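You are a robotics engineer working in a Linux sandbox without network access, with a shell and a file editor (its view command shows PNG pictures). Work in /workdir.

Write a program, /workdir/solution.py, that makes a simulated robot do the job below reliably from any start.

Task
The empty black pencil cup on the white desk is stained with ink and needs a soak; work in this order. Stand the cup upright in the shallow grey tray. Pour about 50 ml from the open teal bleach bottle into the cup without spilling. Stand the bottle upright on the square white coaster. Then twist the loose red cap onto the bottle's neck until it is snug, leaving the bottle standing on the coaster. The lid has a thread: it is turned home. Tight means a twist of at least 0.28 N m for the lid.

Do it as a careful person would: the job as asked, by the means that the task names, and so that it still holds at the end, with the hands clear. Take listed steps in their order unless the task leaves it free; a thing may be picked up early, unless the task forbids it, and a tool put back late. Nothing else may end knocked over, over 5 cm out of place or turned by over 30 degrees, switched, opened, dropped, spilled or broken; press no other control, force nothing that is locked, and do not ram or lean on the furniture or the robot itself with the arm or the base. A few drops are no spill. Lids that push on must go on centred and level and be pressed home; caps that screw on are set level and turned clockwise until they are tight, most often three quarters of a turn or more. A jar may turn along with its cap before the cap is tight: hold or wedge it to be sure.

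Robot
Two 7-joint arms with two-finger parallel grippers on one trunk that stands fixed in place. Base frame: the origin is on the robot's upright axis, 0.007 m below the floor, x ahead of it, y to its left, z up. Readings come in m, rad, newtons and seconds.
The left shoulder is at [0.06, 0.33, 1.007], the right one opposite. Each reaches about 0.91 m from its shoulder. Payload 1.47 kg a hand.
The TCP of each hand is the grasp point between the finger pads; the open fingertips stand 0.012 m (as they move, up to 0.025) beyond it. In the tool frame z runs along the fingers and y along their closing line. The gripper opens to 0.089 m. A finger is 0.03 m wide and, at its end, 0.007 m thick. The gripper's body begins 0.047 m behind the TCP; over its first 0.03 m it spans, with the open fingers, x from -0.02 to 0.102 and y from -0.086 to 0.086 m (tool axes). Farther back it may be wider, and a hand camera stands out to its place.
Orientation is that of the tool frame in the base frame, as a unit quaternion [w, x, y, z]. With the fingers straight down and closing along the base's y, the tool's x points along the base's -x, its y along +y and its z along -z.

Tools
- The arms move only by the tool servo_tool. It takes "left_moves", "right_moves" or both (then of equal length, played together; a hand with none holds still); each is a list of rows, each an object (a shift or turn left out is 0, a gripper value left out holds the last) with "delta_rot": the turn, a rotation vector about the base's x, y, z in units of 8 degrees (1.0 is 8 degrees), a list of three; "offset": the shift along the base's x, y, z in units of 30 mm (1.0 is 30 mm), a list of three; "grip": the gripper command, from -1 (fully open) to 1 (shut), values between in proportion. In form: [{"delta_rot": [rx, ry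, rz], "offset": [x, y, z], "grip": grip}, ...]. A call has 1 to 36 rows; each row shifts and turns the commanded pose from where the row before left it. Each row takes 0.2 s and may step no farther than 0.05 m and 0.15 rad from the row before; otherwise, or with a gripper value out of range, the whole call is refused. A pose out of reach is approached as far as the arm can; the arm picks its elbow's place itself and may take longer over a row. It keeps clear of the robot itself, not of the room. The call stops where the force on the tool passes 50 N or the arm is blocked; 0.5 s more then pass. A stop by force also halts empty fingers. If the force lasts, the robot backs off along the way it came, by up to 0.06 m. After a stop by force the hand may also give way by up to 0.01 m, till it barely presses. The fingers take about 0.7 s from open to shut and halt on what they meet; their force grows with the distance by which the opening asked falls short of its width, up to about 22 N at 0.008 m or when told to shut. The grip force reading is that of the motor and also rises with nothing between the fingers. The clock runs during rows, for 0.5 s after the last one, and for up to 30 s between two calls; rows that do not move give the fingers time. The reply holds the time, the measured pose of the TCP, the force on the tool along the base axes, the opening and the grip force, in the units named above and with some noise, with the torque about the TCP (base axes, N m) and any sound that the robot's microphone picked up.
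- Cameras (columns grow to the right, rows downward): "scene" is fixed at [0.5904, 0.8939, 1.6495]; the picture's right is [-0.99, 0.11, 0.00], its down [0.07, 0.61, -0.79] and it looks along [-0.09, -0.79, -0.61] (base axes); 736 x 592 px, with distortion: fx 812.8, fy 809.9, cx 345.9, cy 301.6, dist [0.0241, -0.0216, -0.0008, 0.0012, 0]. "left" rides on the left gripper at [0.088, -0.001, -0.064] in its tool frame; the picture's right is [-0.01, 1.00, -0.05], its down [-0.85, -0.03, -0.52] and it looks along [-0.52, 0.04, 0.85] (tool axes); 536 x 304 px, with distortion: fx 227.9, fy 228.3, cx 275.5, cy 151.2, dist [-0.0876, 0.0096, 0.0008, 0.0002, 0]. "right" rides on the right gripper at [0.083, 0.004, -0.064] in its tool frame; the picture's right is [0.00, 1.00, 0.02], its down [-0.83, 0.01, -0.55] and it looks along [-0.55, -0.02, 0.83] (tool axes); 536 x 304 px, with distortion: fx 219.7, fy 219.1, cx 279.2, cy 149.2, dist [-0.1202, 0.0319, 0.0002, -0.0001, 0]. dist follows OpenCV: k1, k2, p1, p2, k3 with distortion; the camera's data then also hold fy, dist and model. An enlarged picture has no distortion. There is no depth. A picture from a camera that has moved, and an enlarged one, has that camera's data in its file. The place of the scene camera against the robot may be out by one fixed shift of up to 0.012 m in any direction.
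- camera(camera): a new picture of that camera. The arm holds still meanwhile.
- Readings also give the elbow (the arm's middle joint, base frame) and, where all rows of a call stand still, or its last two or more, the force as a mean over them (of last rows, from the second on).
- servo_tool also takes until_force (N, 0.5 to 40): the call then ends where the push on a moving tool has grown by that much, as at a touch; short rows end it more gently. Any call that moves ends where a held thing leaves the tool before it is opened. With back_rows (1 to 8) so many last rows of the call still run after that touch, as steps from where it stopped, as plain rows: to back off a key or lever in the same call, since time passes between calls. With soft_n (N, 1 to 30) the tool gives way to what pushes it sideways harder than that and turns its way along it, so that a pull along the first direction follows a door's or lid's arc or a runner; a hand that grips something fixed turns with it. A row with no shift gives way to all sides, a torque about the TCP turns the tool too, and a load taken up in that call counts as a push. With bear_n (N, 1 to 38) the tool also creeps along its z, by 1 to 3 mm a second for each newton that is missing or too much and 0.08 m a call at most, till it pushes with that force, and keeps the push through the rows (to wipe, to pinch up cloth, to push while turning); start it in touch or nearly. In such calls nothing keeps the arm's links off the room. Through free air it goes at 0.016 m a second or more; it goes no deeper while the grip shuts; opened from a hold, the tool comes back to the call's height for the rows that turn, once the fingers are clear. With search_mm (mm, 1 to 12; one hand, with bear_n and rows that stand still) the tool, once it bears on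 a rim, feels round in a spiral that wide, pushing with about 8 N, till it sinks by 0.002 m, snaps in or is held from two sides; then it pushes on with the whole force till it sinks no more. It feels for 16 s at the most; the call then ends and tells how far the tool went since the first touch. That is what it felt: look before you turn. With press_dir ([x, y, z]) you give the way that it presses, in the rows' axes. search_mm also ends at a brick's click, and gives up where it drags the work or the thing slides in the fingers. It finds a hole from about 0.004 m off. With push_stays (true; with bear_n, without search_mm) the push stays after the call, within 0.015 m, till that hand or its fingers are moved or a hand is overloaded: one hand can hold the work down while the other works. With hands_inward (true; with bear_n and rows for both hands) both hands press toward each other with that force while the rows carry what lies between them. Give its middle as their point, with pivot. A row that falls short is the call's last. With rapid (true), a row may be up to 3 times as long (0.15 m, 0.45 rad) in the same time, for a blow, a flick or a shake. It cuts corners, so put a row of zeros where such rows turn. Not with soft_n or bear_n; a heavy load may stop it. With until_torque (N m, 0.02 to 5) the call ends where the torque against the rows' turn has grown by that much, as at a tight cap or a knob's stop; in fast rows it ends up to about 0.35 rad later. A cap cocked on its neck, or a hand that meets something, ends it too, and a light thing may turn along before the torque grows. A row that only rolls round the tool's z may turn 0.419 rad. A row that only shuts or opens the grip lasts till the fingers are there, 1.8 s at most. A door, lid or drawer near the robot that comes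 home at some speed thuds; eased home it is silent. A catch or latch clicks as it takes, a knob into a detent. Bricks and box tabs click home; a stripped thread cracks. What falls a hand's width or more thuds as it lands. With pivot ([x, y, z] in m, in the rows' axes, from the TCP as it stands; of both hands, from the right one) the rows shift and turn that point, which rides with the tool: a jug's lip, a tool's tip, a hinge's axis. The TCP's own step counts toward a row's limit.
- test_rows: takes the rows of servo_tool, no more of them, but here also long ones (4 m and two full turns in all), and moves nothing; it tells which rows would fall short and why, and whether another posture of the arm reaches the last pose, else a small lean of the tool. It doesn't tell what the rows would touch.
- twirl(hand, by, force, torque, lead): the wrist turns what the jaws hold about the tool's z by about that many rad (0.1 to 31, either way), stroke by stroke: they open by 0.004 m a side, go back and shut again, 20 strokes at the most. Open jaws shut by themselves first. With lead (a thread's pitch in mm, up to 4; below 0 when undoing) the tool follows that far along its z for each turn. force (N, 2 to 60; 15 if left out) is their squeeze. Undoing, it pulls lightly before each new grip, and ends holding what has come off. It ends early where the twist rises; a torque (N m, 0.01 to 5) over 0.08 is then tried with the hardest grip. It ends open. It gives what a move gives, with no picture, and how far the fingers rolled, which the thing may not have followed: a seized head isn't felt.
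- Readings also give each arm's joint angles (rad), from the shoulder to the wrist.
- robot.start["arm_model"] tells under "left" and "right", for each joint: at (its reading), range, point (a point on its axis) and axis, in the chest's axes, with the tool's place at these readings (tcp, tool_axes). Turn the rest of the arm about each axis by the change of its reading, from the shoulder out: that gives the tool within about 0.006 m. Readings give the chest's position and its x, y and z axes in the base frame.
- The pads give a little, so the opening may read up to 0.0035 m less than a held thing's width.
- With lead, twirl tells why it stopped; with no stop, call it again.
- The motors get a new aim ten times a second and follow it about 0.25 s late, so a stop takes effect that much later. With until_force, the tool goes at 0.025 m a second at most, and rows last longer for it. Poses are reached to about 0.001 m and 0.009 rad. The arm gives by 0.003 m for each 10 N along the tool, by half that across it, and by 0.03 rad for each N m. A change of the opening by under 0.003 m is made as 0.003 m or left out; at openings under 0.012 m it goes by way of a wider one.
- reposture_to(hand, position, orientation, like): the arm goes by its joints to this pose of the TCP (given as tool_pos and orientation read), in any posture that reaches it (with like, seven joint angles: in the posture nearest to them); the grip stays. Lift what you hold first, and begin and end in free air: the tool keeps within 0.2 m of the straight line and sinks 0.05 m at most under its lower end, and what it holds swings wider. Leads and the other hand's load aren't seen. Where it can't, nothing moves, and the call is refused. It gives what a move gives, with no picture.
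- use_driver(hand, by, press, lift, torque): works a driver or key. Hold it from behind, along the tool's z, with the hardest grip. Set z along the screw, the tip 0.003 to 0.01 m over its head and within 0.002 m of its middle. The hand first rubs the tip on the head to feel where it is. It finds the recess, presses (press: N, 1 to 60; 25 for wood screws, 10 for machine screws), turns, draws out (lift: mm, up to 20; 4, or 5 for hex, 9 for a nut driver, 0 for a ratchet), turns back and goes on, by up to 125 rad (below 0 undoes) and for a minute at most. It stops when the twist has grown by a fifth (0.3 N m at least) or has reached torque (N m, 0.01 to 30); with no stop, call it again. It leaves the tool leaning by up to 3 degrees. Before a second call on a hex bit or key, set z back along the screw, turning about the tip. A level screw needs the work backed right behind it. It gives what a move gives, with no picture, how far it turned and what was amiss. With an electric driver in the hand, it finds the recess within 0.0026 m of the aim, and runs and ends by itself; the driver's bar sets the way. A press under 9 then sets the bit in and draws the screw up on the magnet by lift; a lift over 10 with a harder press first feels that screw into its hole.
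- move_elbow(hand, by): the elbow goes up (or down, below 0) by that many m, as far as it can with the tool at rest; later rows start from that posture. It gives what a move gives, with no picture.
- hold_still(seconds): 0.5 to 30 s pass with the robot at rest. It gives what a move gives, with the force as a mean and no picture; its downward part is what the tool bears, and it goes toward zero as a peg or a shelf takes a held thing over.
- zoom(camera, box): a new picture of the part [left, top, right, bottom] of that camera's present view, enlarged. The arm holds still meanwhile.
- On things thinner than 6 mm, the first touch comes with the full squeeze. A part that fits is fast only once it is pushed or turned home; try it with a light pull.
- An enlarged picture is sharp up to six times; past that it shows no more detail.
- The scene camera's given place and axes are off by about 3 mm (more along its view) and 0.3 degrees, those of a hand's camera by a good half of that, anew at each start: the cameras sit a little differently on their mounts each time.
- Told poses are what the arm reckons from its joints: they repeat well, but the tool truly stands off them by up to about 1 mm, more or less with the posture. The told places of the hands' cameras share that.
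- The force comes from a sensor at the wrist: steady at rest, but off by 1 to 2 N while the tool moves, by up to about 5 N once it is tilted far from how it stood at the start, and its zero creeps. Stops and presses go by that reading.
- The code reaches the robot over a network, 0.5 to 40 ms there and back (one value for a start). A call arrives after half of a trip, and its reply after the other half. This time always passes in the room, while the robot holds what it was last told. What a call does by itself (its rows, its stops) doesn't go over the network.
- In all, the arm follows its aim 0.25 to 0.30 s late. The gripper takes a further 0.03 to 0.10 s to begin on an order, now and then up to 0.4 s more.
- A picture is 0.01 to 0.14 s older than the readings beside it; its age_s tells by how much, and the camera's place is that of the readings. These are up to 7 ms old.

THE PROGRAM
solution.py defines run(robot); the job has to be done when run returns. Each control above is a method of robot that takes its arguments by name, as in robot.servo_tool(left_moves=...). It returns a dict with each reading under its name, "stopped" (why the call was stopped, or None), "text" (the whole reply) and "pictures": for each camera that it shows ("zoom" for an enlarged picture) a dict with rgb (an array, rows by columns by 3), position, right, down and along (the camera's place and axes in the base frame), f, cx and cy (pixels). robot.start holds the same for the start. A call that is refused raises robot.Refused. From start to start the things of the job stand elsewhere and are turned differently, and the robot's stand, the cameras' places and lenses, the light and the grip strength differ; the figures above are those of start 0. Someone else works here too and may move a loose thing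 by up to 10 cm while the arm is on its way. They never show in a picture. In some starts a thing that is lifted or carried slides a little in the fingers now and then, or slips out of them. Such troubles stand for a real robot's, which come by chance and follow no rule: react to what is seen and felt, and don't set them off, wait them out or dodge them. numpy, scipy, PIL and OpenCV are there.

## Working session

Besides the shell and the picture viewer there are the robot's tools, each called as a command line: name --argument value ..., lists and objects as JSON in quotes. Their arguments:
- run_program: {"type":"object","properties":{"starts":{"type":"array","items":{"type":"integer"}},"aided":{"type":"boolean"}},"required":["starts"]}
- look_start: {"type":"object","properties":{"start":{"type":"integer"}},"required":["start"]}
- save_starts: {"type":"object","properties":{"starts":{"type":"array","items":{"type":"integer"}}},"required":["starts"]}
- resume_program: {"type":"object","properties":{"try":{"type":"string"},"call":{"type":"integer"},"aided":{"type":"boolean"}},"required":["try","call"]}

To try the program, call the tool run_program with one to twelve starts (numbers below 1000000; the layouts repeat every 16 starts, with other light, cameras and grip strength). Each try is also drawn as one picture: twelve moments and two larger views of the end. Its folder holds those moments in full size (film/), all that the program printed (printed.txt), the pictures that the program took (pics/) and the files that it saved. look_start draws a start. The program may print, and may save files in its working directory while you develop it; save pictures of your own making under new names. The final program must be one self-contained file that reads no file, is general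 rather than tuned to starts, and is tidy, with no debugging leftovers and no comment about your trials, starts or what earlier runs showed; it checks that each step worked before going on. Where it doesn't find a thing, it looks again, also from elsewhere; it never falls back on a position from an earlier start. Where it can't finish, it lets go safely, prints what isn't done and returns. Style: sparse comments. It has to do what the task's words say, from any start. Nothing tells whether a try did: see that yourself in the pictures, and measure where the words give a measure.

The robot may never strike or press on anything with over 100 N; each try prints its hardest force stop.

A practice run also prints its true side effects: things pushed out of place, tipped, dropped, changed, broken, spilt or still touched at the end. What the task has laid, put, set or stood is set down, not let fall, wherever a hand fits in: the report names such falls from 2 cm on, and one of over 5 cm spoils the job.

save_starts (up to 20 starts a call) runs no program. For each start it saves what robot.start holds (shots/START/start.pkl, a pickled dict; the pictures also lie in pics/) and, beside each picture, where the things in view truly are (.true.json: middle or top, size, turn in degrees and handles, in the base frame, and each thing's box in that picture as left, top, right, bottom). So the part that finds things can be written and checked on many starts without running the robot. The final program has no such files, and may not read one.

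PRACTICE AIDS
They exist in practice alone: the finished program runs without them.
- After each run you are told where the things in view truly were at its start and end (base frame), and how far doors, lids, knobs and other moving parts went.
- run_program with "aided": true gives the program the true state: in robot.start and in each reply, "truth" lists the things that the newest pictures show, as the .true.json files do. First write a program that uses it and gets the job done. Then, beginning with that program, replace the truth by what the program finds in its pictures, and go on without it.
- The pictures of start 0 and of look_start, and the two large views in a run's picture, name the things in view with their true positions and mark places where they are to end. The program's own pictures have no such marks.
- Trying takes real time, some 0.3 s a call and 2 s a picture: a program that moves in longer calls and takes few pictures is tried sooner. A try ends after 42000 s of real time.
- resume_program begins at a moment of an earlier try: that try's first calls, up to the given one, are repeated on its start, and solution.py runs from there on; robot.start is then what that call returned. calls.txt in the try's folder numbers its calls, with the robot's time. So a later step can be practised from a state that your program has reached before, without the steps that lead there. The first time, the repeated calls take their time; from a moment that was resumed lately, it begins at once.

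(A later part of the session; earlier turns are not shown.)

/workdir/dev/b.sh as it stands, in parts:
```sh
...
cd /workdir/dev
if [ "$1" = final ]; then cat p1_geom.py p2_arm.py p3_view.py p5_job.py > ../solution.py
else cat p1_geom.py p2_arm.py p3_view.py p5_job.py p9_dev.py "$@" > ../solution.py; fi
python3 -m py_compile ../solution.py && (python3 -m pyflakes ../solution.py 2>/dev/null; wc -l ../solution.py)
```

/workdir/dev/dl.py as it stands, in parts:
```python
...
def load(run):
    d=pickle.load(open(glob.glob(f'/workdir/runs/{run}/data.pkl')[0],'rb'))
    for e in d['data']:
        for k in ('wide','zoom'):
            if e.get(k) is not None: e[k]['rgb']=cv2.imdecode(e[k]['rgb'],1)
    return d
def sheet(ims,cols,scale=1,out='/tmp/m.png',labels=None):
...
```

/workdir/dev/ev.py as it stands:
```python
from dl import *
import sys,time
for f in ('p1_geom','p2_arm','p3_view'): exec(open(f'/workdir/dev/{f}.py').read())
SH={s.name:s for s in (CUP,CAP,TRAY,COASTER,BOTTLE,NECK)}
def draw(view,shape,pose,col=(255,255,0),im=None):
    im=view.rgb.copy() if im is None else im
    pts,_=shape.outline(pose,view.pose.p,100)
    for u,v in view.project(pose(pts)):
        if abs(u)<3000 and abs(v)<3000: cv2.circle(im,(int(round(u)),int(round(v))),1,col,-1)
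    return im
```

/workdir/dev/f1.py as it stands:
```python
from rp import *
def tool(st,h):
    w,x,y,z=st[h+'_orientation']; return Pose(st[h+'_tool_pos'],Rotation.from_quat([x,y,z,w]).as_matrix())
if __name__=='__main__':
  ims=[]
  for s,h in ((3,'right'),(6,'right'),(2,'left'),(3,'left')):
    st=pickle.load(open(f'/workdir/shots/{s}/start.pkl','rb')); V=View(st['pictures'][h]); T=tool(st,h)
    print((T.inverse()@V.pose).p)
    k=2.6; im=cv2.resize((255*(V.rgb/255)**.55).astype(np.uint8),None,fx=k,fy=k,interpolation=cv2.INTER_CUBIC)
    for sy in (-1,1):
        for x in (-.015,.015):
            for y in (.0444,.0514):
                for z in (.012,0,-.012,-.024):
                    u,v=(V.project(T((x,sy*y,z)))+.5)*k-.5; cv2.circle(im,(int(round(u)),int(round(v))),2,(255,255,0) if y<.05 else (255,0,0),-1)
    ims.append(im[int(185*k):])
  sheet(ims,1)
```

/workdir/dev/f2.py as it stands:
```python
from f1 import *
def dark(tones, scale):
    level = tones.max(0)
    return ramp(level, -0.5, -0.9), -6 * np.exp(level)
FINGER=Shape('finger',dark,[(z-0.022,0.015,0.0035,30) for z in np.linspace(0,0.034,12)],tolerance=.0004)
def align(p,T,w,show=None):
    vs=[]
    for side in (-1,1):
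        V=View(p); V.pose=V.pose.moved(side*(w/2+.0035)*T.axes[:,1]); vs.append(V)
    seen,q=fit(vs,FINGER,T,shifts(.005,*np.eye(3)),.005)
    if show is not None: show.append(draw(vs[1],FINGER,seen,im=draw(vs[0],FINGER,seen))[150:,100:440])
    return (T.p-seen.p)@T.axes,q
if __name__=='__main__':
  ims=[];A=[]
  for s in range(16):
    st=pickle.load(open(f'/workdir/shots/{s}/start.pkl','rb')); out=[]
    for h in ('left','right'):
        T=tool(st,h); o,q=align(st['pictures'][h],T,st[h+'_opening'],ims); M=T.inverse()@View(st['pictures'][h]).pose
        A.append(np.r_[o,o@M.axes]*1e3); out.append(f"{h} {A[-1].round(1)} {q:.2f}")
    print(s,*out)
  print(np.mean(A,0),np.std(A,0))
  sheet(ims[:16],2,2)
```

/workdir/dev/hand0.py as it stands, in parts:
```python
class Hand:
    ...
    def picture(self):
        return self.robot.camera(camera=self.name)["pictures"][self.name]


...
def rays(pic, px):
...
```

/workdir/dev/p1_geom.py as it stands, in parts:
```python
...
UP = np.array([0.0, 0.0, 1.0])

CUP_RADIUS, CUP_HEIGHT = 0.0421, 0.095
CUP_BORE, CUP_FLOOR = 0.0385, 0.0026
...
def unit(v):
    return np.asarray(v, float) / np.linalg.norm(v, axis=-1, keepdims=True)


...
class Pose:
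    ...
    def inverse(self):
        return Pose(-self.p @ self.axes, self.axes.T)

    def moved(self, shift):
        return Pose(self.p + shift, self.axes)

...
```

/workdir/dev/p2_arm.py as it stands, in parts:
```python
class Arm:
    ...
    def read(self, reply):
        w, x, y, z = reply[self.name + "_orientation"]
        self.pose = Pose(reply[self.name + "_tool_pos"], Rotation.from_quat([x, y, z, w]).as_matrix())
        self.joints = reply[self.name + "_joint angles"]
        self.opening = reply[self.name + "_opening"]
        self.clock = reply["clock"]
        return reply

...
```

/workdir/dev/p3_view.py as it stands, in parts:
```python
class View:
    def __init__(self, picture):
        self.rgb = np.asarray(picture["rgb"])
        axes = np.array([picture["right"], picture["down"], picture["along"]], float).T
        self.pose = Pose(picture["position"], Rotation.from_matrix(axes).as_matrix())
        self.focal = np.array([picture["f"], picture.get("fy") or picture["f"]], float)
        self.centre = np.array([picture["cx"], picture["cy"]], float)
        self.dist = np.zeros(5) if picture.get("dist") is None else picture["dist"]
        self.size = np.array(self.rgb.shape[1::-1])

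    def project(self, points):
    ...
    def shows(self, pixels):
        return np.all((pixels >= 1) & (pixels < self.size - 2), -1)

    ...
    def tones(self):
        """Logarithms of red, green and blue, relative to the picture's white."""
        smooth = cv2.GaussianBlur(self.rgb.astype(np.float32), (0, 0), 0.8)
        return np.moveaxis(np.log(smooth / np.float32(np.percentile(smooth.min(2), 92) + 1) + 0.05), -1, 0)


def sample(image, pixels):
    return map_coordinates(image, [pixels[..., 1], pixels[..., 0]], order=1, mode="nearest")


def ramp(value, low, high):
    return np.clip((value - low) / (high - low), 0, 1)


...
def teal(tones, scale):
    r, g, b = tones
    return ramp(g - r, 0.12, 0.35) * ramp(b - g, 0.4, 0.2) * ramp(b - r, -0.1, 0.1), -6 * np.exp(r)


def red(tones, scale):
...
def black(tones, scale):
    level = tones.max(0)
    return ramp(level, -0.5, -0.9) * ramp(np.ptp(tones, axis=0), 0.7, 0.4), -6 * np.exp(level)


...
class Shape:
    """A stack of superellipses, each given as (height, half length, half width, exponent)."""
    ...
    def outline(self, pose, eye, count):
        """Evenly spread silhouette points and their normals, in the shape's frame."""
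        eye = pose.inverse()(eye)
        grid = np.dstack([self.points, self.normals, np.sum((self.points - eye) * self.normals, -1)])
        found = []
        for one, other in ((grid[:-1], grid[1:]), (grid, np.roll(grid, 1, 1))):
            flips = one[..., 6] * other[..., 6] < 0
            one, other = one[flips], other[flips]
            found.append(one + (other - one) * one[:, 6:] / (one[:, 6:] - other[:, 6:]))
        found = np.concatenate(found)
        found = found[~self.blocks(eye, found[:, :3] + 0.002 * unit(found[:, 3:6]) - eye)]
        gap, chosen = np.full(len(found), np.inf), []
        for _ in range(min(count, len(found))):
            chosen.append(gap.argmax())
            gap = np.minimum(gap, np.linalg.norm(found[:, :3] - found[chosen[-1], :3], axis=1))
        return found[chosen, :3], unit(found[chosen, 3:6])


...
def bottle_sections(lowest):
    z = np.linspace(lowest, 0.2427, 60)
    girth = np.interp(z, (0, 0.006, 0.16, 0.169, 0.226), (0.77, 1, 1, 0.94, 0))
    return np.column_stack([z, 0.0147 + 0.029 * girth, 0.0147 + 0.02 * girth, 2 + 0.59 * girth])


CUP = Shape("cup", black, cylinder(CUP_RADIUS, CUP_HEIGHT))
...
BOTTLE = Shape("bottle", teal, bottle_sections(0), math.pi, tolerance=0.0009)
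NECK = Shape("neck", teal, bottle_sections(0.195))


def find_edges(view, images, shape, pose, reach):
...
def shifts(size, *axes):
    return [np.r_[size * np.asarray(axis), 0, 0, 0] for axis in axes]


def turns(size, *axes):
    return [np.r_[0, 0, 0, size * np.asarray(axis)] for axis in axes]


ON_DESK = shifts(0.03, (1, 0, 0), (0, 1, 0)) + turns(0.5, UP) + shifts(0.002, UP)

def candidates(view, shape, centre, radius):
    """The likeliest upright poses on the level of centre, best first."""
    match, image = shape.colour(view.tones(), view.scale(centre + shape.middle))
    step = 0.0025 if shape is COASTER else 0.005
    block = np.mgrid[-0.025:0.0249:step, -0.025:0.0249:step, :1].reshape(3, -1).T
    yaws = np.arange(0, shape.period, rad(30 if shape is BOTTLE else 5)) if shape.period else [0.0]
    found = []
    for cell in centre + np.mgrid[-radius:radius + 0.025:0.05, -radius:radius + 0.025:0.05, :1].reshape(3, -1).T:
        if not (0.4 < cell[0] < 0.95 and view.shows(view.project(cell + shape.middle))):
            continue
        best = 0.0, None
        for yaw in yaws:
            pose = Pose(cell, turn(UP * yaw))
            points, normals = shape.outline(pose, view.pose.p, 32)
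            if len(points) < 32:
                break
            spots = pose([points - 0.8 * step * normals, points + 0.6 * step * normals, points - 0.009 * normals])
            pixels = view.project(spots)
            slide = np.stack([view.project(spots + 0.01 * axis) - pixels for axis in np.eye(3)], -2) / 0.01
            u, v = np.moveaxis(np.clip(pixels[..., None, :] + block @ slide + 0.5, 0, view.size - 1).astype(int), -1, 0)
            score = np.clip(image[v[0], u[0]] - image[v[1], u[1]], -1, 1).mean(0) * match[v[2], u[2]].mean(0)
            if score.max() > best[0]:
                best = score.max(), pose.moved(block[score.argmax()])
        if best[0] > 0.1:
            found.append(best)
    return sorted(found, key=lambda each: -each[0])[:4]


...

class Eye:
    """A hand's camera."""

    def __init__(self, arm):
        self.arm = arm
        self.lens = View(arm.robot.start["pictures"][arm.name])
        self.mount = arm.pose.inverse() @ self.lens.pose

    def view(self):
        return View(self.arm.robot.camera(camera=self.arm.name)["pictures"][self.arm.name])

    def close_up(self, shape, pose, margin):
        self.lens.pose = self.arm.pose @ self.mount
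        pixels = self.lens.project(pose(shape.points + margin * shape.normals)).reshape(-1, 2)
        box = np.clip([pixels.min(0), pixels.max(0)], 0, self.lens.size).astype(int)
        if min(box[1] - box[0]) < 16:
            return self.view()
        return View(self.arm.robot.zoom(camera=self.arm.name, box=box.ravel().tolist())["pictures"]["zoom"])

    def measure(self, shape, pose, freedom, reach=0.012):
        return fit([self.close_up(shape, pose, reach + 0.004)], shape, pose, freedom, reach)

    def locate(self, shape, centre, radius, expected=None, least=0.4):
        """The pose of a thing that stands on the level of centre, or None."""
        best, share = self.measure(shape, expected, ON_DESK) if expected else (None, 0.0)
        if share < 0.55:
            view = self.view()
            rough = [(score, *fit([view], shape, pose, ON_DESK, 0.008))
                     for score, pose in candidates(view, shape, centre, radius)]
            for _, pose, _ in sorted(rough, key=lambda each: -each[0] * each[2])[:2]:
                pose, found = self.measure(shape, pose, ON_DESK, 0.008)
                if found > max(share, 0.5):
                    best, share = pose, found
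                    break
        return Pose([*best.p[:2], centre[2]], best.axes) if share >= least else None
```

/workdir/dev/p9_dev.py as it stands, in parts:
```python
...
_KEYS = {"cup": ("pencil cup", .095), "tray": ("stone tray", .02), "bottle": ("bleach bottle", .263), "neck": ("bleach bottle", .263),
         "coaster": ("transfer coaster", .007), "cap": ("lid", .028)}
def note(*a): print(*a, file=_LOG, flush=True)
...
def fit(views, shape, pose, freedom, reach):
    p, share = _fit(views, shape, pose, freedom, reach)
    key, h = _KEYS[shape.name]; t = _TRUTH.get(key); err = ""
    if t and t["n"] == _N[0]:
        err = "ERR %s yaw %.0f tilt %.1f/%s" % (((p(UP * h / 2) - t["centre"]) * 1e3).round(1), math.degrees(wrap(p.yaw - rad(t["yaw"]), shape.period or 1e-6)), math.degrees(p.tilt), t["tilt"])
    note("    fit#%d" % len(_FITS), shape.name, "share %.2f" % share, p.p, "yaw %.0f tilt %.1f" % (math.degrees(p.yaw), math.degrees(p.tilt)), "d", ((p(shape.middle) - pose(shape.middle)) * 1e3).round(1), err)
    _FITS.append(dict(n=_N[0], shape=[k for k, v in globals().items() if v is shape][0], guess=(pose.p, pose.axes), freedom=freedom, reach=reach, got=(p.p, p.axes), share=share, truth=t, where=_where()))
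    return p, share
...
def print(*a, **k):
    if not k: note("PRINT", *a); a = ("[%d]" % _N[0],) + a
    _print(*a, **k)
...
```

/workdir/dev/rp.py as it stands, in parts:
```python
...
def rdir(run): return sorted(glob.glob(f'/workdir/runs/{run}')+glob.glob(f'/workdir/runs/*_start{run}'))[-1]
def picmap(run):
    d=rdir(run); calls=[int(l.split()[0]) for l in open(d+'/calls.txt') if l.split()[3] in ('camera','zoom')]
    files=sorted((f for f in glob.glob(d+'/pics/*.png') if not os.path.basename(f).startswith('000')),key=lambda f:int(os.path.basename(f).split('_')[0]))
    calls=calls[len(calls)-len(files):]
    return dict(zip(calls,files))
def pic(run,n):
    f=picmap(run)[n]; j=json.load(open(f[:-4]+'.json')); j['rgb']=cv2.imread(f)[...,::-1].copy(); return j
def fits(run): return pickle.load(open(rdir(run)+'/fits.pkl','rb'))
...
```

View /tmp/m.png

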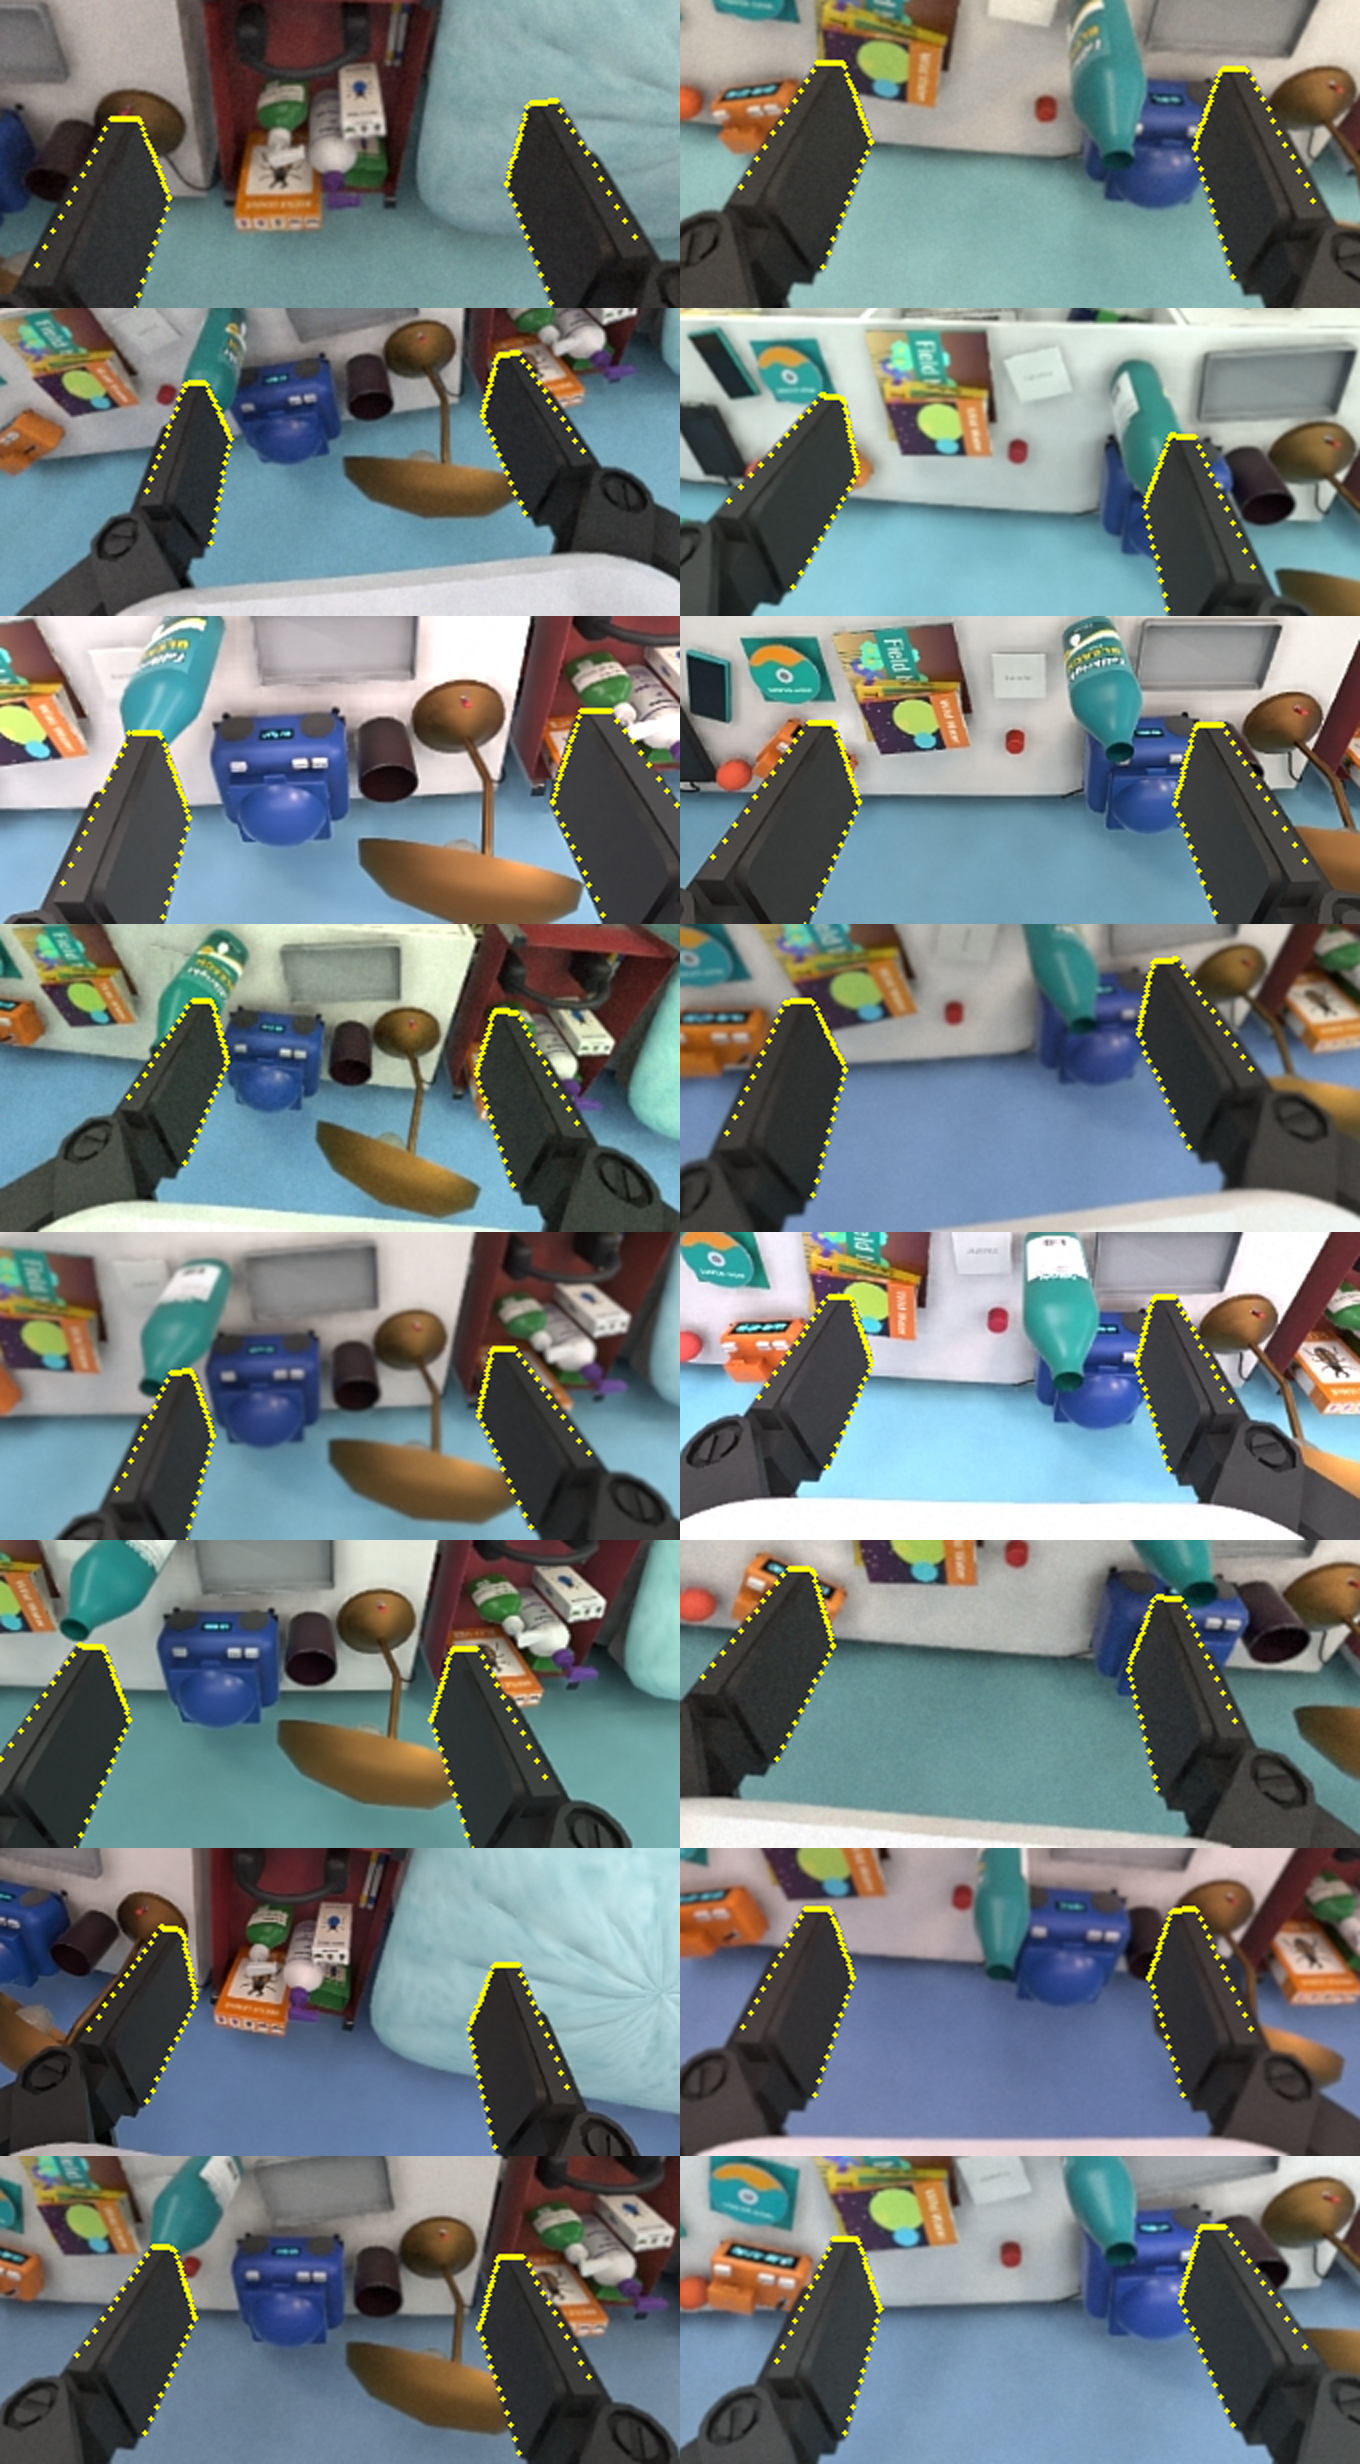

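```bash
cd /workdir/dev && cat > f3.py <<'EOF'
from f2 import *
import f2
def cases():
    for s in range(16):
        st=pickle.load(open(f'/workdir/shots/{s}/start.pkl','rb'))
        for h in ('left','right'): yield s,h,st['pictures'][h],tool(st,h),st[h+'_opening']
C=list(cases())
def more(run,s):
    st=pickle.load(open(f'/workdir/shots/{s}/start.pkl','rb'))
    for n,f in picmap(run).items():
        h=f.split('_')[-1][:-4]
        if h!='zoom' and n<16:
            p=pic(run,n); M=tool(st,h).inverse()@View(st['pictures'][h]).pose
            yield s,h,p,View(p).pose@M.inverse(),st[h+'_opening']
X=[c for c in C if c[0] in(2,3,6)]+list(more('020_start2',2))+list(more('018_start3',3))+list(more('017_start6',6))[::2]
X.sort(key=lambda c:c[:2])
for lo,hw,top in ((-.022,.015,.012),(-.002,.015,.012),(-.002,.014,.012),(-.002,.0135,.012)):
    f2.FINGER=Shape('finger',dark,[(z,hw,0.0035,30) for z in np.linspace(lo,top,24)],tolerance=.0004)
    R=[align(*c[2:]) for c in C]; A=np.array([r[0] for r in R])*1e3; m=A.mean(0)
    print(lo,hw,top,m.round(2),A.std(0).round(2),'share',np.mean([r[1] for r in R]).round(2),min(r[1] for r in R))
    print('   ',' | '.join(f'{c[0]}{c[1][0]} {(align(*c[2:])[0]*1e3-m).round(1)}' for c in X))
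print('cup tones: level, r-g, b-g percentiles')
for s,h,p,T,w in C[::2]:
    t=[t for t in json.load(open(f'/workdir/shots/{s}/pics/000_scene.true.json'))['things'] if t['name']=='pencil cup']
    if not t: continue
    V=View(p); pts=np.array(t[0]['centre'])+np.random.uniform(-1,1,(400,3))*(.024,.024,.04); r,g,b=[sample(x,V.project(pts)) for x in V.tones()]
    print(s,*[np.percentile(x,(5,50,95)).round(2) for x in (np.max([r,g,b],0),r-g,b-g)])
EOF
python3 f3.py
```

```text
-0.022 0.015 0.012 [-0.28  0.88  3.22] [1.59 1.16 1.83] share 0.76 0.5548269443248639
    2l [-2.5 -0.7  1.3] | 2l [-2.2 -0.7  1.3] | 2r [0.1 0.3 1.6] | 2r [0.3 0.3 1.6] | 2r [0.3 0.3 1.7] | 2r [0.3 0.3 1.5] | 3l [ 0.1  0.7 -3.7] | 3l [ 0.2  0.8 -3.7] | 3r [ 0.2  0.4 -0.4] | 3r [ 0.2  0.4 -0.5] | 3r [ 0.1  0.4 -0.3] | 6l [-1.1 -1.1  2. ] | 6r [ 4.2 -0.9 -3.5] | 6r [ 4.3 -0.8 -3.6] | 6r [ 4.3 -0.8 -3.6] | 6r [ 4.4 -0.8 -3.6] | 6r [ 4.4 -0.8 -3.6]
-0.002 0.015 0.012 [-0.21  0.9   3.08] [1.57 1.15 1.79] share 0.84 0.6395926528943037
    2l [-2.3 -0.6  1.2] | 2l [-2.3 -0.6  1.2] | 2r [0.2 0.3 1.5] | 2r [0.2 0.3 1.7] | 2r [0.2 0.3 1.9] | 2r [0.2 0.3 1.6] | 3l [-0.   0.6 -3.7] | 3l [ 0.2  0.7 -3.7] | 3r [ 0.2  0.4 -0.3] | 3r [ 0.1  0.4 -0.5] | 3r [ 0.1  0.4 -0.4] | 6l [-1.2 -1.1  2. ] | 6r [ 4.  -0.9 -3.3] | 6r [ 4.1 -0.9 -3.4] | 6r [ 4.1 -0.9 -3.5] | 6r [ 4.2 -0.8 -3.3] | 6r [ 4.2 -0.8 -3.3]
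-0.002 0.014 0.012 [-0.65  0.89  3.36] [1.56 1.14 1.78] share 0.85 0.6435866499309817
    2l [-2.3 -0.6  1.3] | 2l [-2.3 -0.6  1.2] | 2r [0.2 0.3 1.8] | 2r [0.2 0.3 1.7] | 2r [0.2 0.3 1.8] | 2r [0.2 0.3 1.7] | 3l [ 0.   0.6 -3.7] | 3l [ 0.2  0.7 -3.8] | 3r [ 0.2  0.4 -0.4] | 3r [ 0.1  0.4 -0.5] | 3r [ 0.1  0.4 -0.4] | 6l [-1.2 -1.2  1.9] | 6r [ 4.  -0.9 -3.4] | 6r [ 4.1 -0.9 -3.5] | 6r [ 4.1 -0.9 -3.5] | 6r [ 4.1 -0.8 -3.4] | 6r [ 4.2 -0.8 -3.4]
-0.002 0.0135 0.012 [-0.87  0.88  3.51] [1.54 1.13 1.78] share 0.84 0.6482668270588552
    2l [-2.1 -0.5  1.7] | 2l [-2.4 -0.6  1.2] | 2r [0.2 0.3 1.9] | 2r [0.2 0.3 1.7] | 2r [0.2 0.3 1.8] | 2r [0.2 0.3 1.8] | 3l [ 0.   0.6 -3.6] | 3l [ 0.2  0.7 -3.8] | 3r [ 0.2  0.5 -0.4] | 3r [ 0.1  0.4 -0.5] | 3r [ 0.1  0.4 -0.4] | 6l [-1.2 -1.2  1.8] | 6r [ 4.  -0.9 -3.3] | 6r [ 4.  -0.8 -3.5] | 6r [ 4.  -0.8 -3.5] | 6r [ 4.1 -0.8 -3.4] | 6r [ 4.1 -0.8 -3.4]
cup tones: level, r-g, b-g percentiles
0 [-1.97 -1.15 -1.03] [0.16 0.26 0.44] [-0.05  0.01  0.08]
1 [-2.09 -1.15 -1.07] [0.17 0.24 0.51] [0.06 0.09 0.19]
2 [-2.   -1.02 -0.92] [0.2  0.27 0.45] [0.02 0.04 0.11]
3 [-2.1 -1.1 -1. ] [0.17 0.23 0.53] [-0.04 -0.    0.17]
4 [-2.26 -1.23 -1.04] [0.16 0.22 0.48] [0.01 0.05 0.11]
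5 [-2.15 -1.04 -0.93] [0.14 0.21 0.54] [0.06 0.08 0.27]
6 [-1.82 -1.32 -1.16] [0.3  0.34 0.55] [0.06 0.09 0.19]
7 [-2.28 -1.15 -0.94] [0.15 0.24 0.53] [0.02 0.05 0.14]
8 [-2.15 -1.03 -0.92] [0.12 0.19 0.47] [-0.09 -0.07 -0.  ]
9 [-2.21 -1.13 -1.04] [0.17 0.23 0.44] [-0.04 -0.01  0.06]
10 [-2.18 -1.13 -1.04] [0.14 0.19 0.43] [-0.07 -0.05  0.05]
11 [-2.02 -0.99 -0.91] [0.21 0.28 0.5 ] [0.03 0.05 0.15]
12 [-1.87 -1.   -0.9 ] [0.18 0.24 0.4 ] [-0.01  0.02  0.13]
13 [-2.07 -0.98 -0.89] [0.14 0.2  0.44] [-0.02  0.    0.08]
14 [-2.09 -1.04 -0.91] [0.12 0.17 0.48] [-0.05 -0.03  0.1 ]
15 [-2.34 -1.16 -1.07] [0.19 0.26 0.49] [0.02 0.05 0.12]
```

```bash
cd /workdir/dev && cat > f4.py <<'EOF'
from rp import *
for run,pairs in (('020_start2',((15,16),(21,22),(6,7),(12,13))),('018_start3',((13,14),(10,11),(37,38)))):
    for a,b in pairs:
        A,B=View(pic(run,a)),View(pic(run,b))
        uv=np.mgrid[5:B.size[0]-5:8,5:B.size[1]-5:8].reshape(2,-1).T
        P=B.pose(np.c_[(uv-B.centre)/B.focal,np.ones(len(uv))]); px=A.project(P)
        ca=np.array([sample(A.rgb[...,c].astype(float),px) for c in range(3)]); cb=np.array([sample(B.rgb[...,c].astype(float),uv) for c in range(3)])
        print(run,a,b,np.median(cb/(ca+.1),1),[np.percentile(V.rgb.min(2),92) for V in (A,B)])
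for run in ('018_start3','020_start2'):
    print([(n,int(np.percentile(pic(run,n)['rgb'].min(2),92))) for n in list(picmap(run))[:36]])
    print([np.percentile(cv2.imread(rdir(run)+f'/pics/000_{h}.png').min(2),(92,97)) for h in ('left','right')])
for s in range(16):
    st=pickle.load(open(f'/workdir/shots/{s}/start.pkl','rb')); o=[]
    for h in ('left','right'):
        im=st['pictures'][h]['rgb']; m=im.min(2); lo,hi=np.percentile(m,(88,97)); o.append(im[(m>=lo)&(m<=hi)].mean(0).round())
    print(s,*o)
EOF
python3 f4.py
```

```text
020_start2 15 16 [1.075  1.1452 1.0913] [np.float64(222.0), np.float64(203.0)]
020_start2 21 22 [1.0574 1.1217 1.0925] [np.float64(167.0), np.float64(133.0)]
020_start2 6 7 [0.9252 0.941  0.9107] [np.float64(194.0), np.float64(182.0)]
020_start2 12 13 [0.9977 1.0067 0.9577] [np.float64(198.0), np.float64(186.0)]
018_start3 13 14 [1.0617 0.9875 1.0498] [np.float64(190.0), np.float64(164.0)]
018_start3 10 11 [0.8556 0.9065 0.9168] [np.float64(189.0), np.float64(199.0)]
018_start3 37 38 [0.7946 0.8446 0.8578] [np.float64(184.0), np.float64(183.0)]
[(2, 189), (3, 184), (5, 195), (6, 200), (8, 186), (10, 189), (11, 199), (13, 190), (14, 164), (18, 145), (20, 136), (23, 132), (26, 139), (27, 174), (29, 166), (30, 198), (35, 217), (36, 197), (37, 184), (38, 183), (40, 183), (43, 200), (46, 209), (52, 205), (56, 187), (58, 196), (60, 175), (63, 160), (69, 181), (71, 215), (72, 165), (76, 187), (78, 190), (79, 171), (83, 181), (85, 218)]
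[array([185., 208.]), array([174., 198.])]
[(2, 205), (3, 214), (5, 202), (6, 194), (7, 182), (8, 179), (10, 193), (12, 198), (13, 186), (15, 222), (16, 203), (20, 121), (21, 167), (22, 133), (23, 127), (27, 211), (28, 208), (29, 193), (31, 202), (35, 122), (36, 183), (37, 143), (38, 128), (42, 199), (44, 197), (48, 127), (49, 171), (50, 120), (51, 132), (55, 194), (57, 187), (61, 131), (62, 181), (63, 130), (64, 127), (68, 189)]
[array([239., 254.]), array([196., 218.])]
0 [176. 200. 198.] [211. 199. 184.]
1 [192. 207. 206.] [212. 220. 210.]
2 [248. 247. 246.] [220. 210. 199.]
3 [201. 234. 211.] [190. 188. 180.]
4 [206. 224. 224.] [251. 248. 251.]
5 [195. 228. 217.] [217. 211. 202.]
6 [187. 216. 218.] [203. 187. 186.]
7 [175. 188. 185.] [206. 206. 203.]
8 [200. 242. 223.] [196. 193. 181.]
9 [176. 188. 173.] [203. 202. 197.]
10 [185. 215. 190.] [207. 188. 189.]
11 [207. 225. 226.] [220. 210. 203.]
12 [197. 209. 193.] [193. 183. 175.]
13 [191. 216. 201.] [165. 158. 155.]
14 [204. 216. 192.] [207. 222. 202.]
15 [198. 213. 209.] [211. 193. 180.]
```

save_starts --starts '[100,101,102,103,104,105,106,107,108,109,110,111,112,113,114,115,116,117,118,119]'

```text
shots/100: start.pkl, pics/000_scene.true.json, pics/000_right.true.json, pics/000_left.true.json
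shots/101: start.pkl, pics/000_scene.true.json, pics/000_right.true.json, pics/000_left.true.json
shots/102: start.pkl, pics/000_scene.true.json, pics/000_right.true.json, pics/000_left.true.json
shots/103: start.pkl, pics/000_scene.true.json, pics/000_right.true.json, pics/000_left.true.json
shots/104: start.pkl, pics/000_scene.true.json, pics/000_right.true.json, pics/000_left.true.json
shots/105: start.pkl, pics/000_scene.true.json, pics/000_right.true.json, pics/000_left.true.json
shots/106: start.pkl, pics/000_scene.true.json, pics/000_right.true.json, pics/000_left.true.json
shots/107: start.pkl, pics/000_scene.true.json, pics/000_right.true.json, pics/000_left.true.json
shots/108: start.pkl, pics/000_scene.true.json, pics/000_right.true.json, pics/000_left.true.json
shots/109: start.pkl, pics/000_scene.true.json, pics/000_right.true.json, pics/000_left.true.json
shots/110: start.pkl, pics/000_scene.true.json, pics/000_right.true.json, pics/000_left.true.json
shots/111: start.pkl, pics/000_scene.true.json, pics/000_right.true.json, pics/000_left.true.json
shots/112: start.pkl, pics/000_scene.true.json, pics/000_right.true.json, pics/000_left.true.json
shots/113: start.pkl, pics/000_scene.true.json, pics/000_right.true.json, pics/000_left.true.json
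shots/114: start.pkl, pics/000_scene.true.json, pics/000_right.true.json, pics/000_left.true.json
shots/115: start.pkl, pics/000_scene.true.json, pics/000_right.true.json, pics/000_left.true.json
shots/116: start.pkl, pics/000_scene.true.json, pics/000_right.true.json, pics/000_left.true.json
shots/117: start.pkl, pics/000_scene.true.json, pics/000_right.true.json, pics/000_left.true.json
shots/118: start.pkl, pics/000_scene.true.json, pics/000_right.true.json, pics/000_left.true.json
shots/119: start.pkl, pics/000_scene.true.json, pics/000_right.true.json, pics/000_left.true.json
```

```bash
cd /workdir/dev && python3 - <<'EOF'
s=open('p3_view.py').read()
s=s.replace('''    def __init__(self, picture):
        self.rgb = np.asarray(picture["rgb"])
        axes = np.array([picture["right"], picture["down"], picture["along"]], float).T
        self.pose = Pose(picture["position"], Rotation.from_matrix(axes).as_matrix())
''','''    def __init__(self, picture, offset=(0, 0, 0), least_white=1.0):
        self.rgb = np.asarray(picture["rgb"])
        self.white = max(float(np.percentile(self.rgb.min(2), 92)), least_white)
        axes = np.array([picture["right"], picture["down"], picture["along"]], float).T
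        self.pose = Pose(picture["position"], Rotation.from_matrix(axes).as_matrix()) @ Pose(offset)
''')
s=s.replace("np.float32(np.percentile(smooth.min(2), 92) + 1)","self.white")
s=s.replace('''    level = tones.max(0)
    return ramp(level, -0.5, -0.9) * ramp(np.ptp(tones, axis=0), 0.7, 0.4), -6 * np.exp(level)
''','''    (r, g, b), level = tones, tones.max(0)
    return ramp(level, -0.45, -0.75) * ramp(np.max([b - r, g - b, r - g - 0.5], 0), 0.6, 0.35), -6 * np.exp(level)
''')
s=s.replace('''NECK = Shape("neck", teal, bottle_sections(0.195))
''','''NECK = Shape("neck", teal, bottle_sections(0.195))
FINGER = Shape("finger", black, [(z, 0.015, 0.0035, 30) for z in np.linspace(-0.005, 0.009, 24)], tolerance=0.0004)
''')
s=s.replace('''        if not (0.4 < cell[0] < 0.95 and view.shows(view.project(cell + shape.middle))):''','''        if not (0.48 < cell[0] < 0.95 and view.shows(view.project(cell + shape.middle))):''')
s=s.replace('''        if best[0] > 0.1:
''','''        if best[0] > 0.1 and best[1](shape.points)[..., 0].min() > NEAREST:
''')
a=s.index('class Eye:')
s=s[:a]+'''class Eye:
    """A hand's camera, its told place corrected by where it sees its own open fingers."""

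    def __init__(self, arm):
        self.arm = arm
        views = [View(arm.robot.start["pictures"][arm.name]) for _ in range(3)]
        self.lens = views.pop()
        for view, side in zip(views, (-1, 1)):
            view.pose = view.pose.moved((side * (arm.opening + 0.007) / 2 + 0.0007) * arm.pose.axes[:, 1])
        fingers, share = fit(views, FINGER, arm.pose, shifts(0.005, *np.eye(3)), 0.005)
        self.offset = (arm.pose.p - fingers.p) @ self.lens.pose.axes * (share > 0.4)
        self.mount = arm.pose.inverse() @ self.lens.pose

    def shoot(self, control, key, **options):
        return View(control(camera=self.arm.name, **options)["pictures"][key], self.offset, 0.9 * self.lens.white)

    def view(self):
        return self.shoot(self.arm.robot.camera, self.arm.name)

    def close_up(self, shape, pose, margin):
        self.lens.pose = self.arm.pose @ self.mount
        pixels = self.lens.project(pose(shape.points + margin * shape.normals)).reshape(-1, 2)
        box = np.clip([pixels.min(0), pixels.max(0)], 0, self.lens.size).astype(int)
        if min(box[1] - box[0]) < 16:
            return self.view()
        return self.shoot(self.arm.robot.zoom, "zoom", box=box.ravel().tolist())

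    def measure(self, shape, pose, freedom, reach=0.012):
        view = self.close_up(shape, pose, reach + 0.004)
        return max((fit([view], shape, pose, freedom, reach / part) for part in (1, 2, 4)), key=lambda each: each[1])

    def locate(self, shape, centre, radius, expected=None, least=0.4):
        """The pose of a thing that stands on the level of centre, or None."""
        best, share = self.measure(shape, expected, ON_DESK) if expected else (None, 0.0)
        if share < 0.55:
            view = self.view()
            rough = [(score, *fit([view], shape, pose, ON_DESK, 0.008))
                     for score, pose in candidates(view, shape, centre, radius)]
            for _, pose, _ in sorted(rough, key=lambda each: -each[0] * each[2])[:2]:
                if share < 0.7:
                    best, share = max((best, share), self.measure(shape, pose, ON_DESK, 0.008), key=lambda each: each[1])
        return Pose([*best.p[:2], centre[2]], best.axes) if share >= least else None
'''
s=s.replace("turns(0.5, UP) + shifts(0.002, UP)","turns(0.5, UP) + shifts(0.003, UP)")
open('p3_view.py','w').write(s)
s=open('p1_geom.py').read()
s=s.replace('''CUP_RADIUS, CUP_HEIGHT =''','''NEAREST = 0.46
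CUP_RADIUS, CUP_HEIGHT =''')
open('p1_geom.py','w').write(s)
s=open('p9_dev.py').read()
s=s.replace('''"cap": ("lid", .028)}''','''"cap": ("lid", .028), "finger": ("-", 0)}''')
open('p9_dev.py','w').write(s)
EOF
cat > f5.py <<'EOF'
from rp import *
class R:
    def __init__(s,n): s.start=pickle.load(open(f'/workdir/shots/{n}/start.pkl','rb'))
def eye(n,h): return Arm(R(n),h).eye
if __name__=='__main__':
  A=[]
  for n in list(range(16))+list(range(100,120)):
    for h in ('left','right'):
        e=eye(n,h); A.append(e.mount.axes@e.offset*1e3)
  A=np.array(A); print(A.mean(0),A.std(0),abs(A).max(0),(abs(A).sum(1)==0).sum(), A[::2].mean(0),A[1::2].mean(0))
  for run,n,(a,b),z in (('018_start3',3,(6,8),.7428),('020_start2',2,(8,10),.7597)):
    e=eye(n,'right'); vs=[View(pic(run,k),e.offset,.9*e.lens.white) for k in (a,b)]; f=[f for f in fits(run) if f['n']==b][0]
    p,q=fit(vs,BOTTLE,Pose(*f['guess']),ON_DESK+shifts(.03,UP),.02); print(run,p.p,(p.p[2]-z)*1e3,q)
    for v in vs:
        p2,q=fit([v],BOTTLE,p,ON_DESK+shifts(.03,UP),.005); print('   single',p2.p,(p2.p[2]-z)*1e3,q)
    e=eye(n,'left')
    for f in fits(run):
        if f['shape']=='CUP' and f['n']<24 and 'zoom' in picmap(run)[f['n']]:
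            v=View(pic(run,f['n']),e.offset,.9*e.lens.white); 
            p,q=max((fit([v],CUP,Pose(*f['guess']),ON_DESK,r) for r in (.012,.006,.003)),key=lambda x:x[1]); print('   cup',f['n'],((p.p+UP*.0475-f['truth']['centre'])*1e3).round(1),round(q,2))
EOF
python3 f5.py
```

```text
[-0.1266  0.1352  0.3344] [1.5006 1.0549 2.0375] [3.8102 2.9421 4.7469] 0 [-0.2055  0.3058  0.377 ] [-0.0477 -0.0354  0.2918]
018_start3 [ 0.6049 -0.0719  0.7423] -0.45488040997954116 0.8280424608886582
   single [ 0.6049 -0.0719  0.7404] -2.3505777952274043 0.988427540494336
   single [ 0.605  -0.0759  0.7477] 4.864971972188159 0.7657755408125619
   cup 14 [ 2.  -2.6 -0.5] 0.74
   cup 18 [ 2.  -0.3  1.4] 0.87
   cup 20 [ 0.3 -1.1  2. ] 0.82
   cup 23 [ 0.5 -0.1  2.3] 0.72
020_start2 [ 0.6013 -0.0301  0.7628] 3.0869029950513216 0.7893743294544071
   single [ 0.601  -0.0302  0.7586] -1.135047547597634 0.9974510159931684
   single [ 0.6011 -0.0359  0.7694] 9.654751078452373 0.6865839900895377
   cup 16 [-6.3 -0.3  5.5] 0.82
   cup 20 [-17.9  -5.2   3.9] 0.61
   cup 22 [-34.7  -9.6   6.3] 0.6
   cup 23 [-21.   -5.9   4.3] 0.58
```

```bash
cd /workdir/dev && cat > f6.py <<'EOF'
from f5 import *
ims=[]
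for run,n,k in (('020_start2',2,20),('018_start3',3,18),('018_start3',3,23)):
    e=eye(n,'left'); f=[f for f in fits(run) if f['n']==k][0]; v=View(pic(run,k),e.offset,.9*e.lens.white)
    p,q=max((fit([v],CUP,Pose(*f['guess']),ON_DESK,r) for r in (.012,.006,.003)),key=lambda x:x[1])
    T=Pose(f['truth']['centre']-UP*.0475); p2,q2=fit([v],CUP,T,ON_DESK,.003); print(q,q2,(p2.p-T.p)*1e3)
    ims.append(draw(v,CUP,p,im=draw(v,CUP,p2,(0,255,0),im=(255*(v.rgb/255)**.6).astype(np.uint8))))
    m,i=CUP.colour(v.tones(),1000); ims.append(np.dstack([m*255,np.clip(-i*50,0,255),np.clip(-i*50,0,255)]).astype(np.uint8))
sheet(ims,2,1.2)
EOF
python3 f6.py
```

```text
0.6103309694307814 0.7987535236171043 [7.8354 0.4906 0.2553]
0.8666666666666667 0.8583333333333333 [ 1.7362 -0.2361  1.5185]
0.7176650245836936 0.529903031323726 [-2.1655 -0.1594  1.1743]
```

View /tmp/m.png

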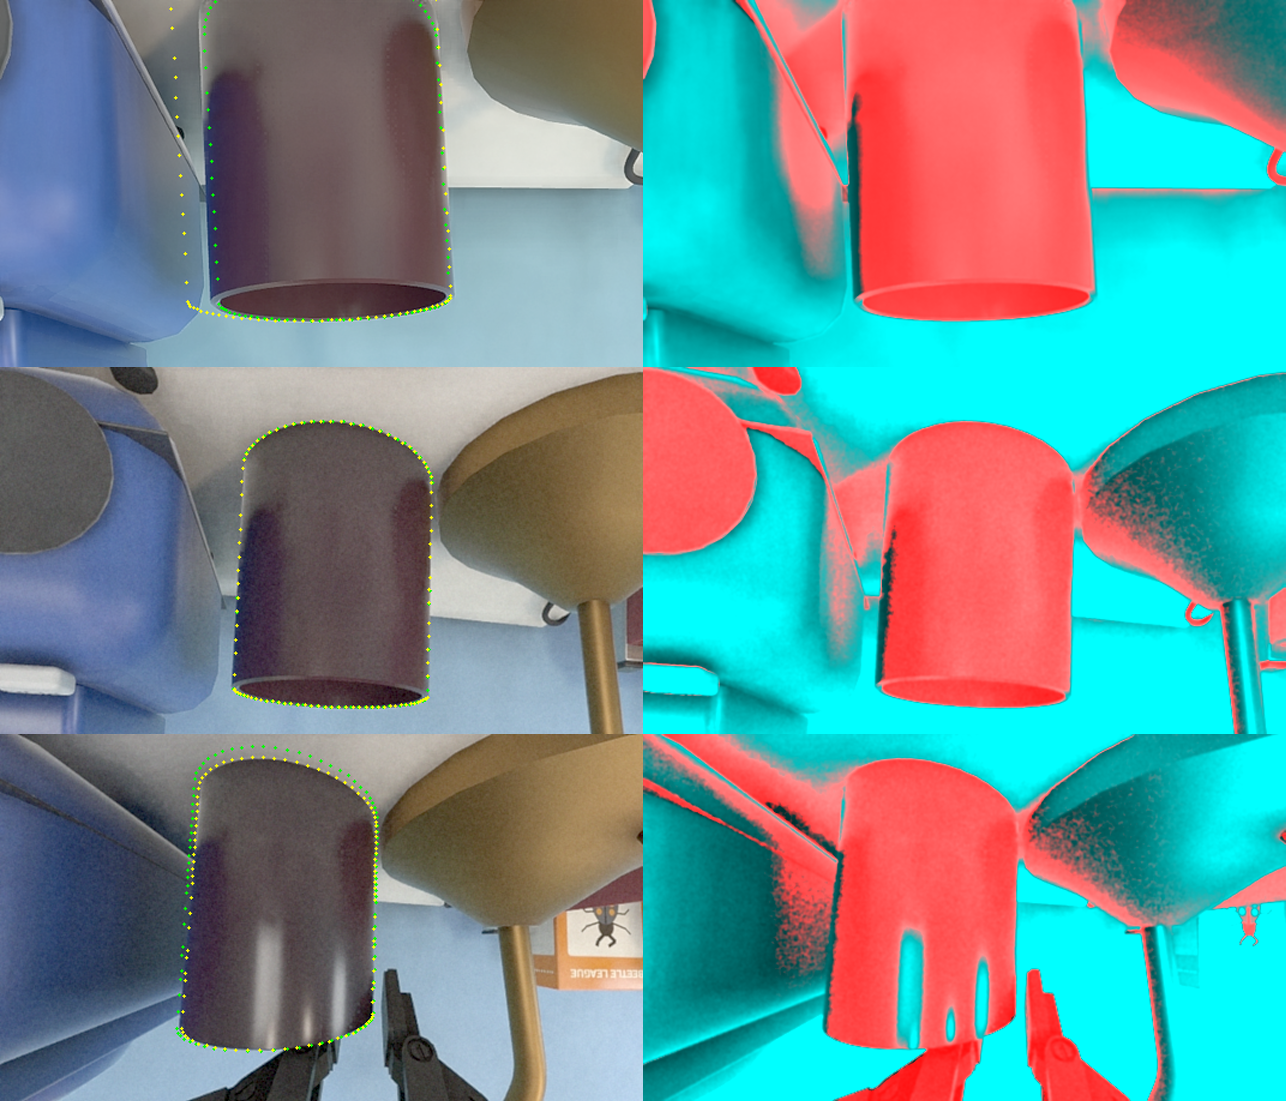

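```bash
cd /workdir/dev && python3 - <<'EOF'
s=open('p3_view.py').read()
s=s.replace('''    (r, g, b), level = tones, tones.max(0)
    return ramp(level, -0.45, -0.75) * ramp(np.max([b - r, g - b, r - g - 0.5], 0), 0.6, 0.35), -6 * np.exp(level)
''','''    r, g, b = tones
    tint = np.max([g - 1.5 * r + 0.5 * b, g - b, r - g - 0.5], 0)
    return ramp(g, -0.55, -0.85) * ramp(tint, 0.5, 0.3), -7 * np.exp(g / 2)
''')
s=s.replace('''        gap, chosen = np.full(len(found), np.inf), []
''','''        rays, gap, chosen = unit(found[:, :3] - eye), np.full(len(found), np.inf), []
''')
s=s.replace("np.linalg.norm(found[:, :3] - found[chosen[-1], :3], axis=1)","np.linalg.norm(rays - rays[chosen[-1]], axis=1)")
open('p3_view.py','w').write(s)
EOF
cat > f7.py <<'EOF'
from f5 import *
import itertools
C=[]
for run,n,ks,z in (('020_start2',2,(16,20,22),.7597),('018_start3',3,(14,18,20,23),.743)):
    e=eye(n,'left')
    for k in ks:
        f=[f for f in fits(run) if f['n']==k][0]; C.append((View(pic(run,k),e.offset,.9*e.lens.white),Pose(*f['guess']),np.r_[f['truth']['centre'][:2],z]))
for r0,r1,h in ((.0421,.0421,.004),(.039,.0421,.004),(.038,.0415,.004),(.038,.041,.003),(.036,.0421,.006)):
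    S=Shape('cup',black,[(z,r,r,2) for z in np.linspace(0,.095,60) for r in [np.interp(z,(0,h,.095),(r0,r1,.0421))]])
    out=[]
    for v,g,t in C:
        p,q=max((fit([v],S,g,ON_DESK,r) for r in (.012,.006,.003)),key=lambda x:x[1]); out.append(f'{((p.p-t)*1e3).round(1)} {q:.2f}')
    print(r0,r1,h,*out)
EOF
python3 f7.py
```

```text
0.0421 0.0421 0.004 [-5.3 -0.5  4.2] 0.76 [-19.3  -5.5   3.7] 0.62 [-27.2  -6.4   5. ] 0.63 [ 2.6 -2.7 -0.8] 0.78 [ 3.2 -0.3  1.3] 0.88 [ 0.9 -1.2  2.2] 0.85 [ 1.4 -0.4  2.5] 0.83
0.039 0.0421 0.004 [-9.5 -0.9  6. ] 0.82 [-18.4  -4.1   3.6] 0.60 [-28.3  -7.9   5. ] 0.60 [-2.2 -2.1  1.3] 0.81 [-2.  -0.6  2. ] 0.87 [-3.3 -1.1  2. ] 0.87 [-2.  -0.1  1.5] 0.77
0.038 0.0415 0.004 [-10.9  -0.8   6.6] 0.82 [-19.3  -4.    3.7] 0.65 [-27.6  -7.5   4.9] 0.60 [-3.2 -1.9  1.5] 0.73 [-3.3 -0.5  2.1] 0.90 [-4.5 -0.9  2. ] 0.87 [-2.7  0.1  1.2] 0.83
0.038 0.041 0.003 [-10.7  -0.6   6.5] 0.83 [-18.5  -3.8   3.6] 0.66 [-25.8  -6.9   4.6] 0.62 [-3.1 -1.8  1.4] 0.78 [-3.1 -0.5  2.1] 0.90 [-4.3 -0.9  2. ] 0.89 [-2.4  0.1  1.1] 0.86
0.036 0.0421 0.006 [-12.8  -0.9   7.3] 0.78 [-18.2  -2.    3.8] 0.43 [-25.8  -7.3   4.7] 0.58 [ 2.2 -2.7 -0.7] 0.63 [-6.8 -0.8  2.6] 0.88 [-7.2 -1.   1.9] 0.81 [-0.1 -0.2  2. ] 0.61
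```

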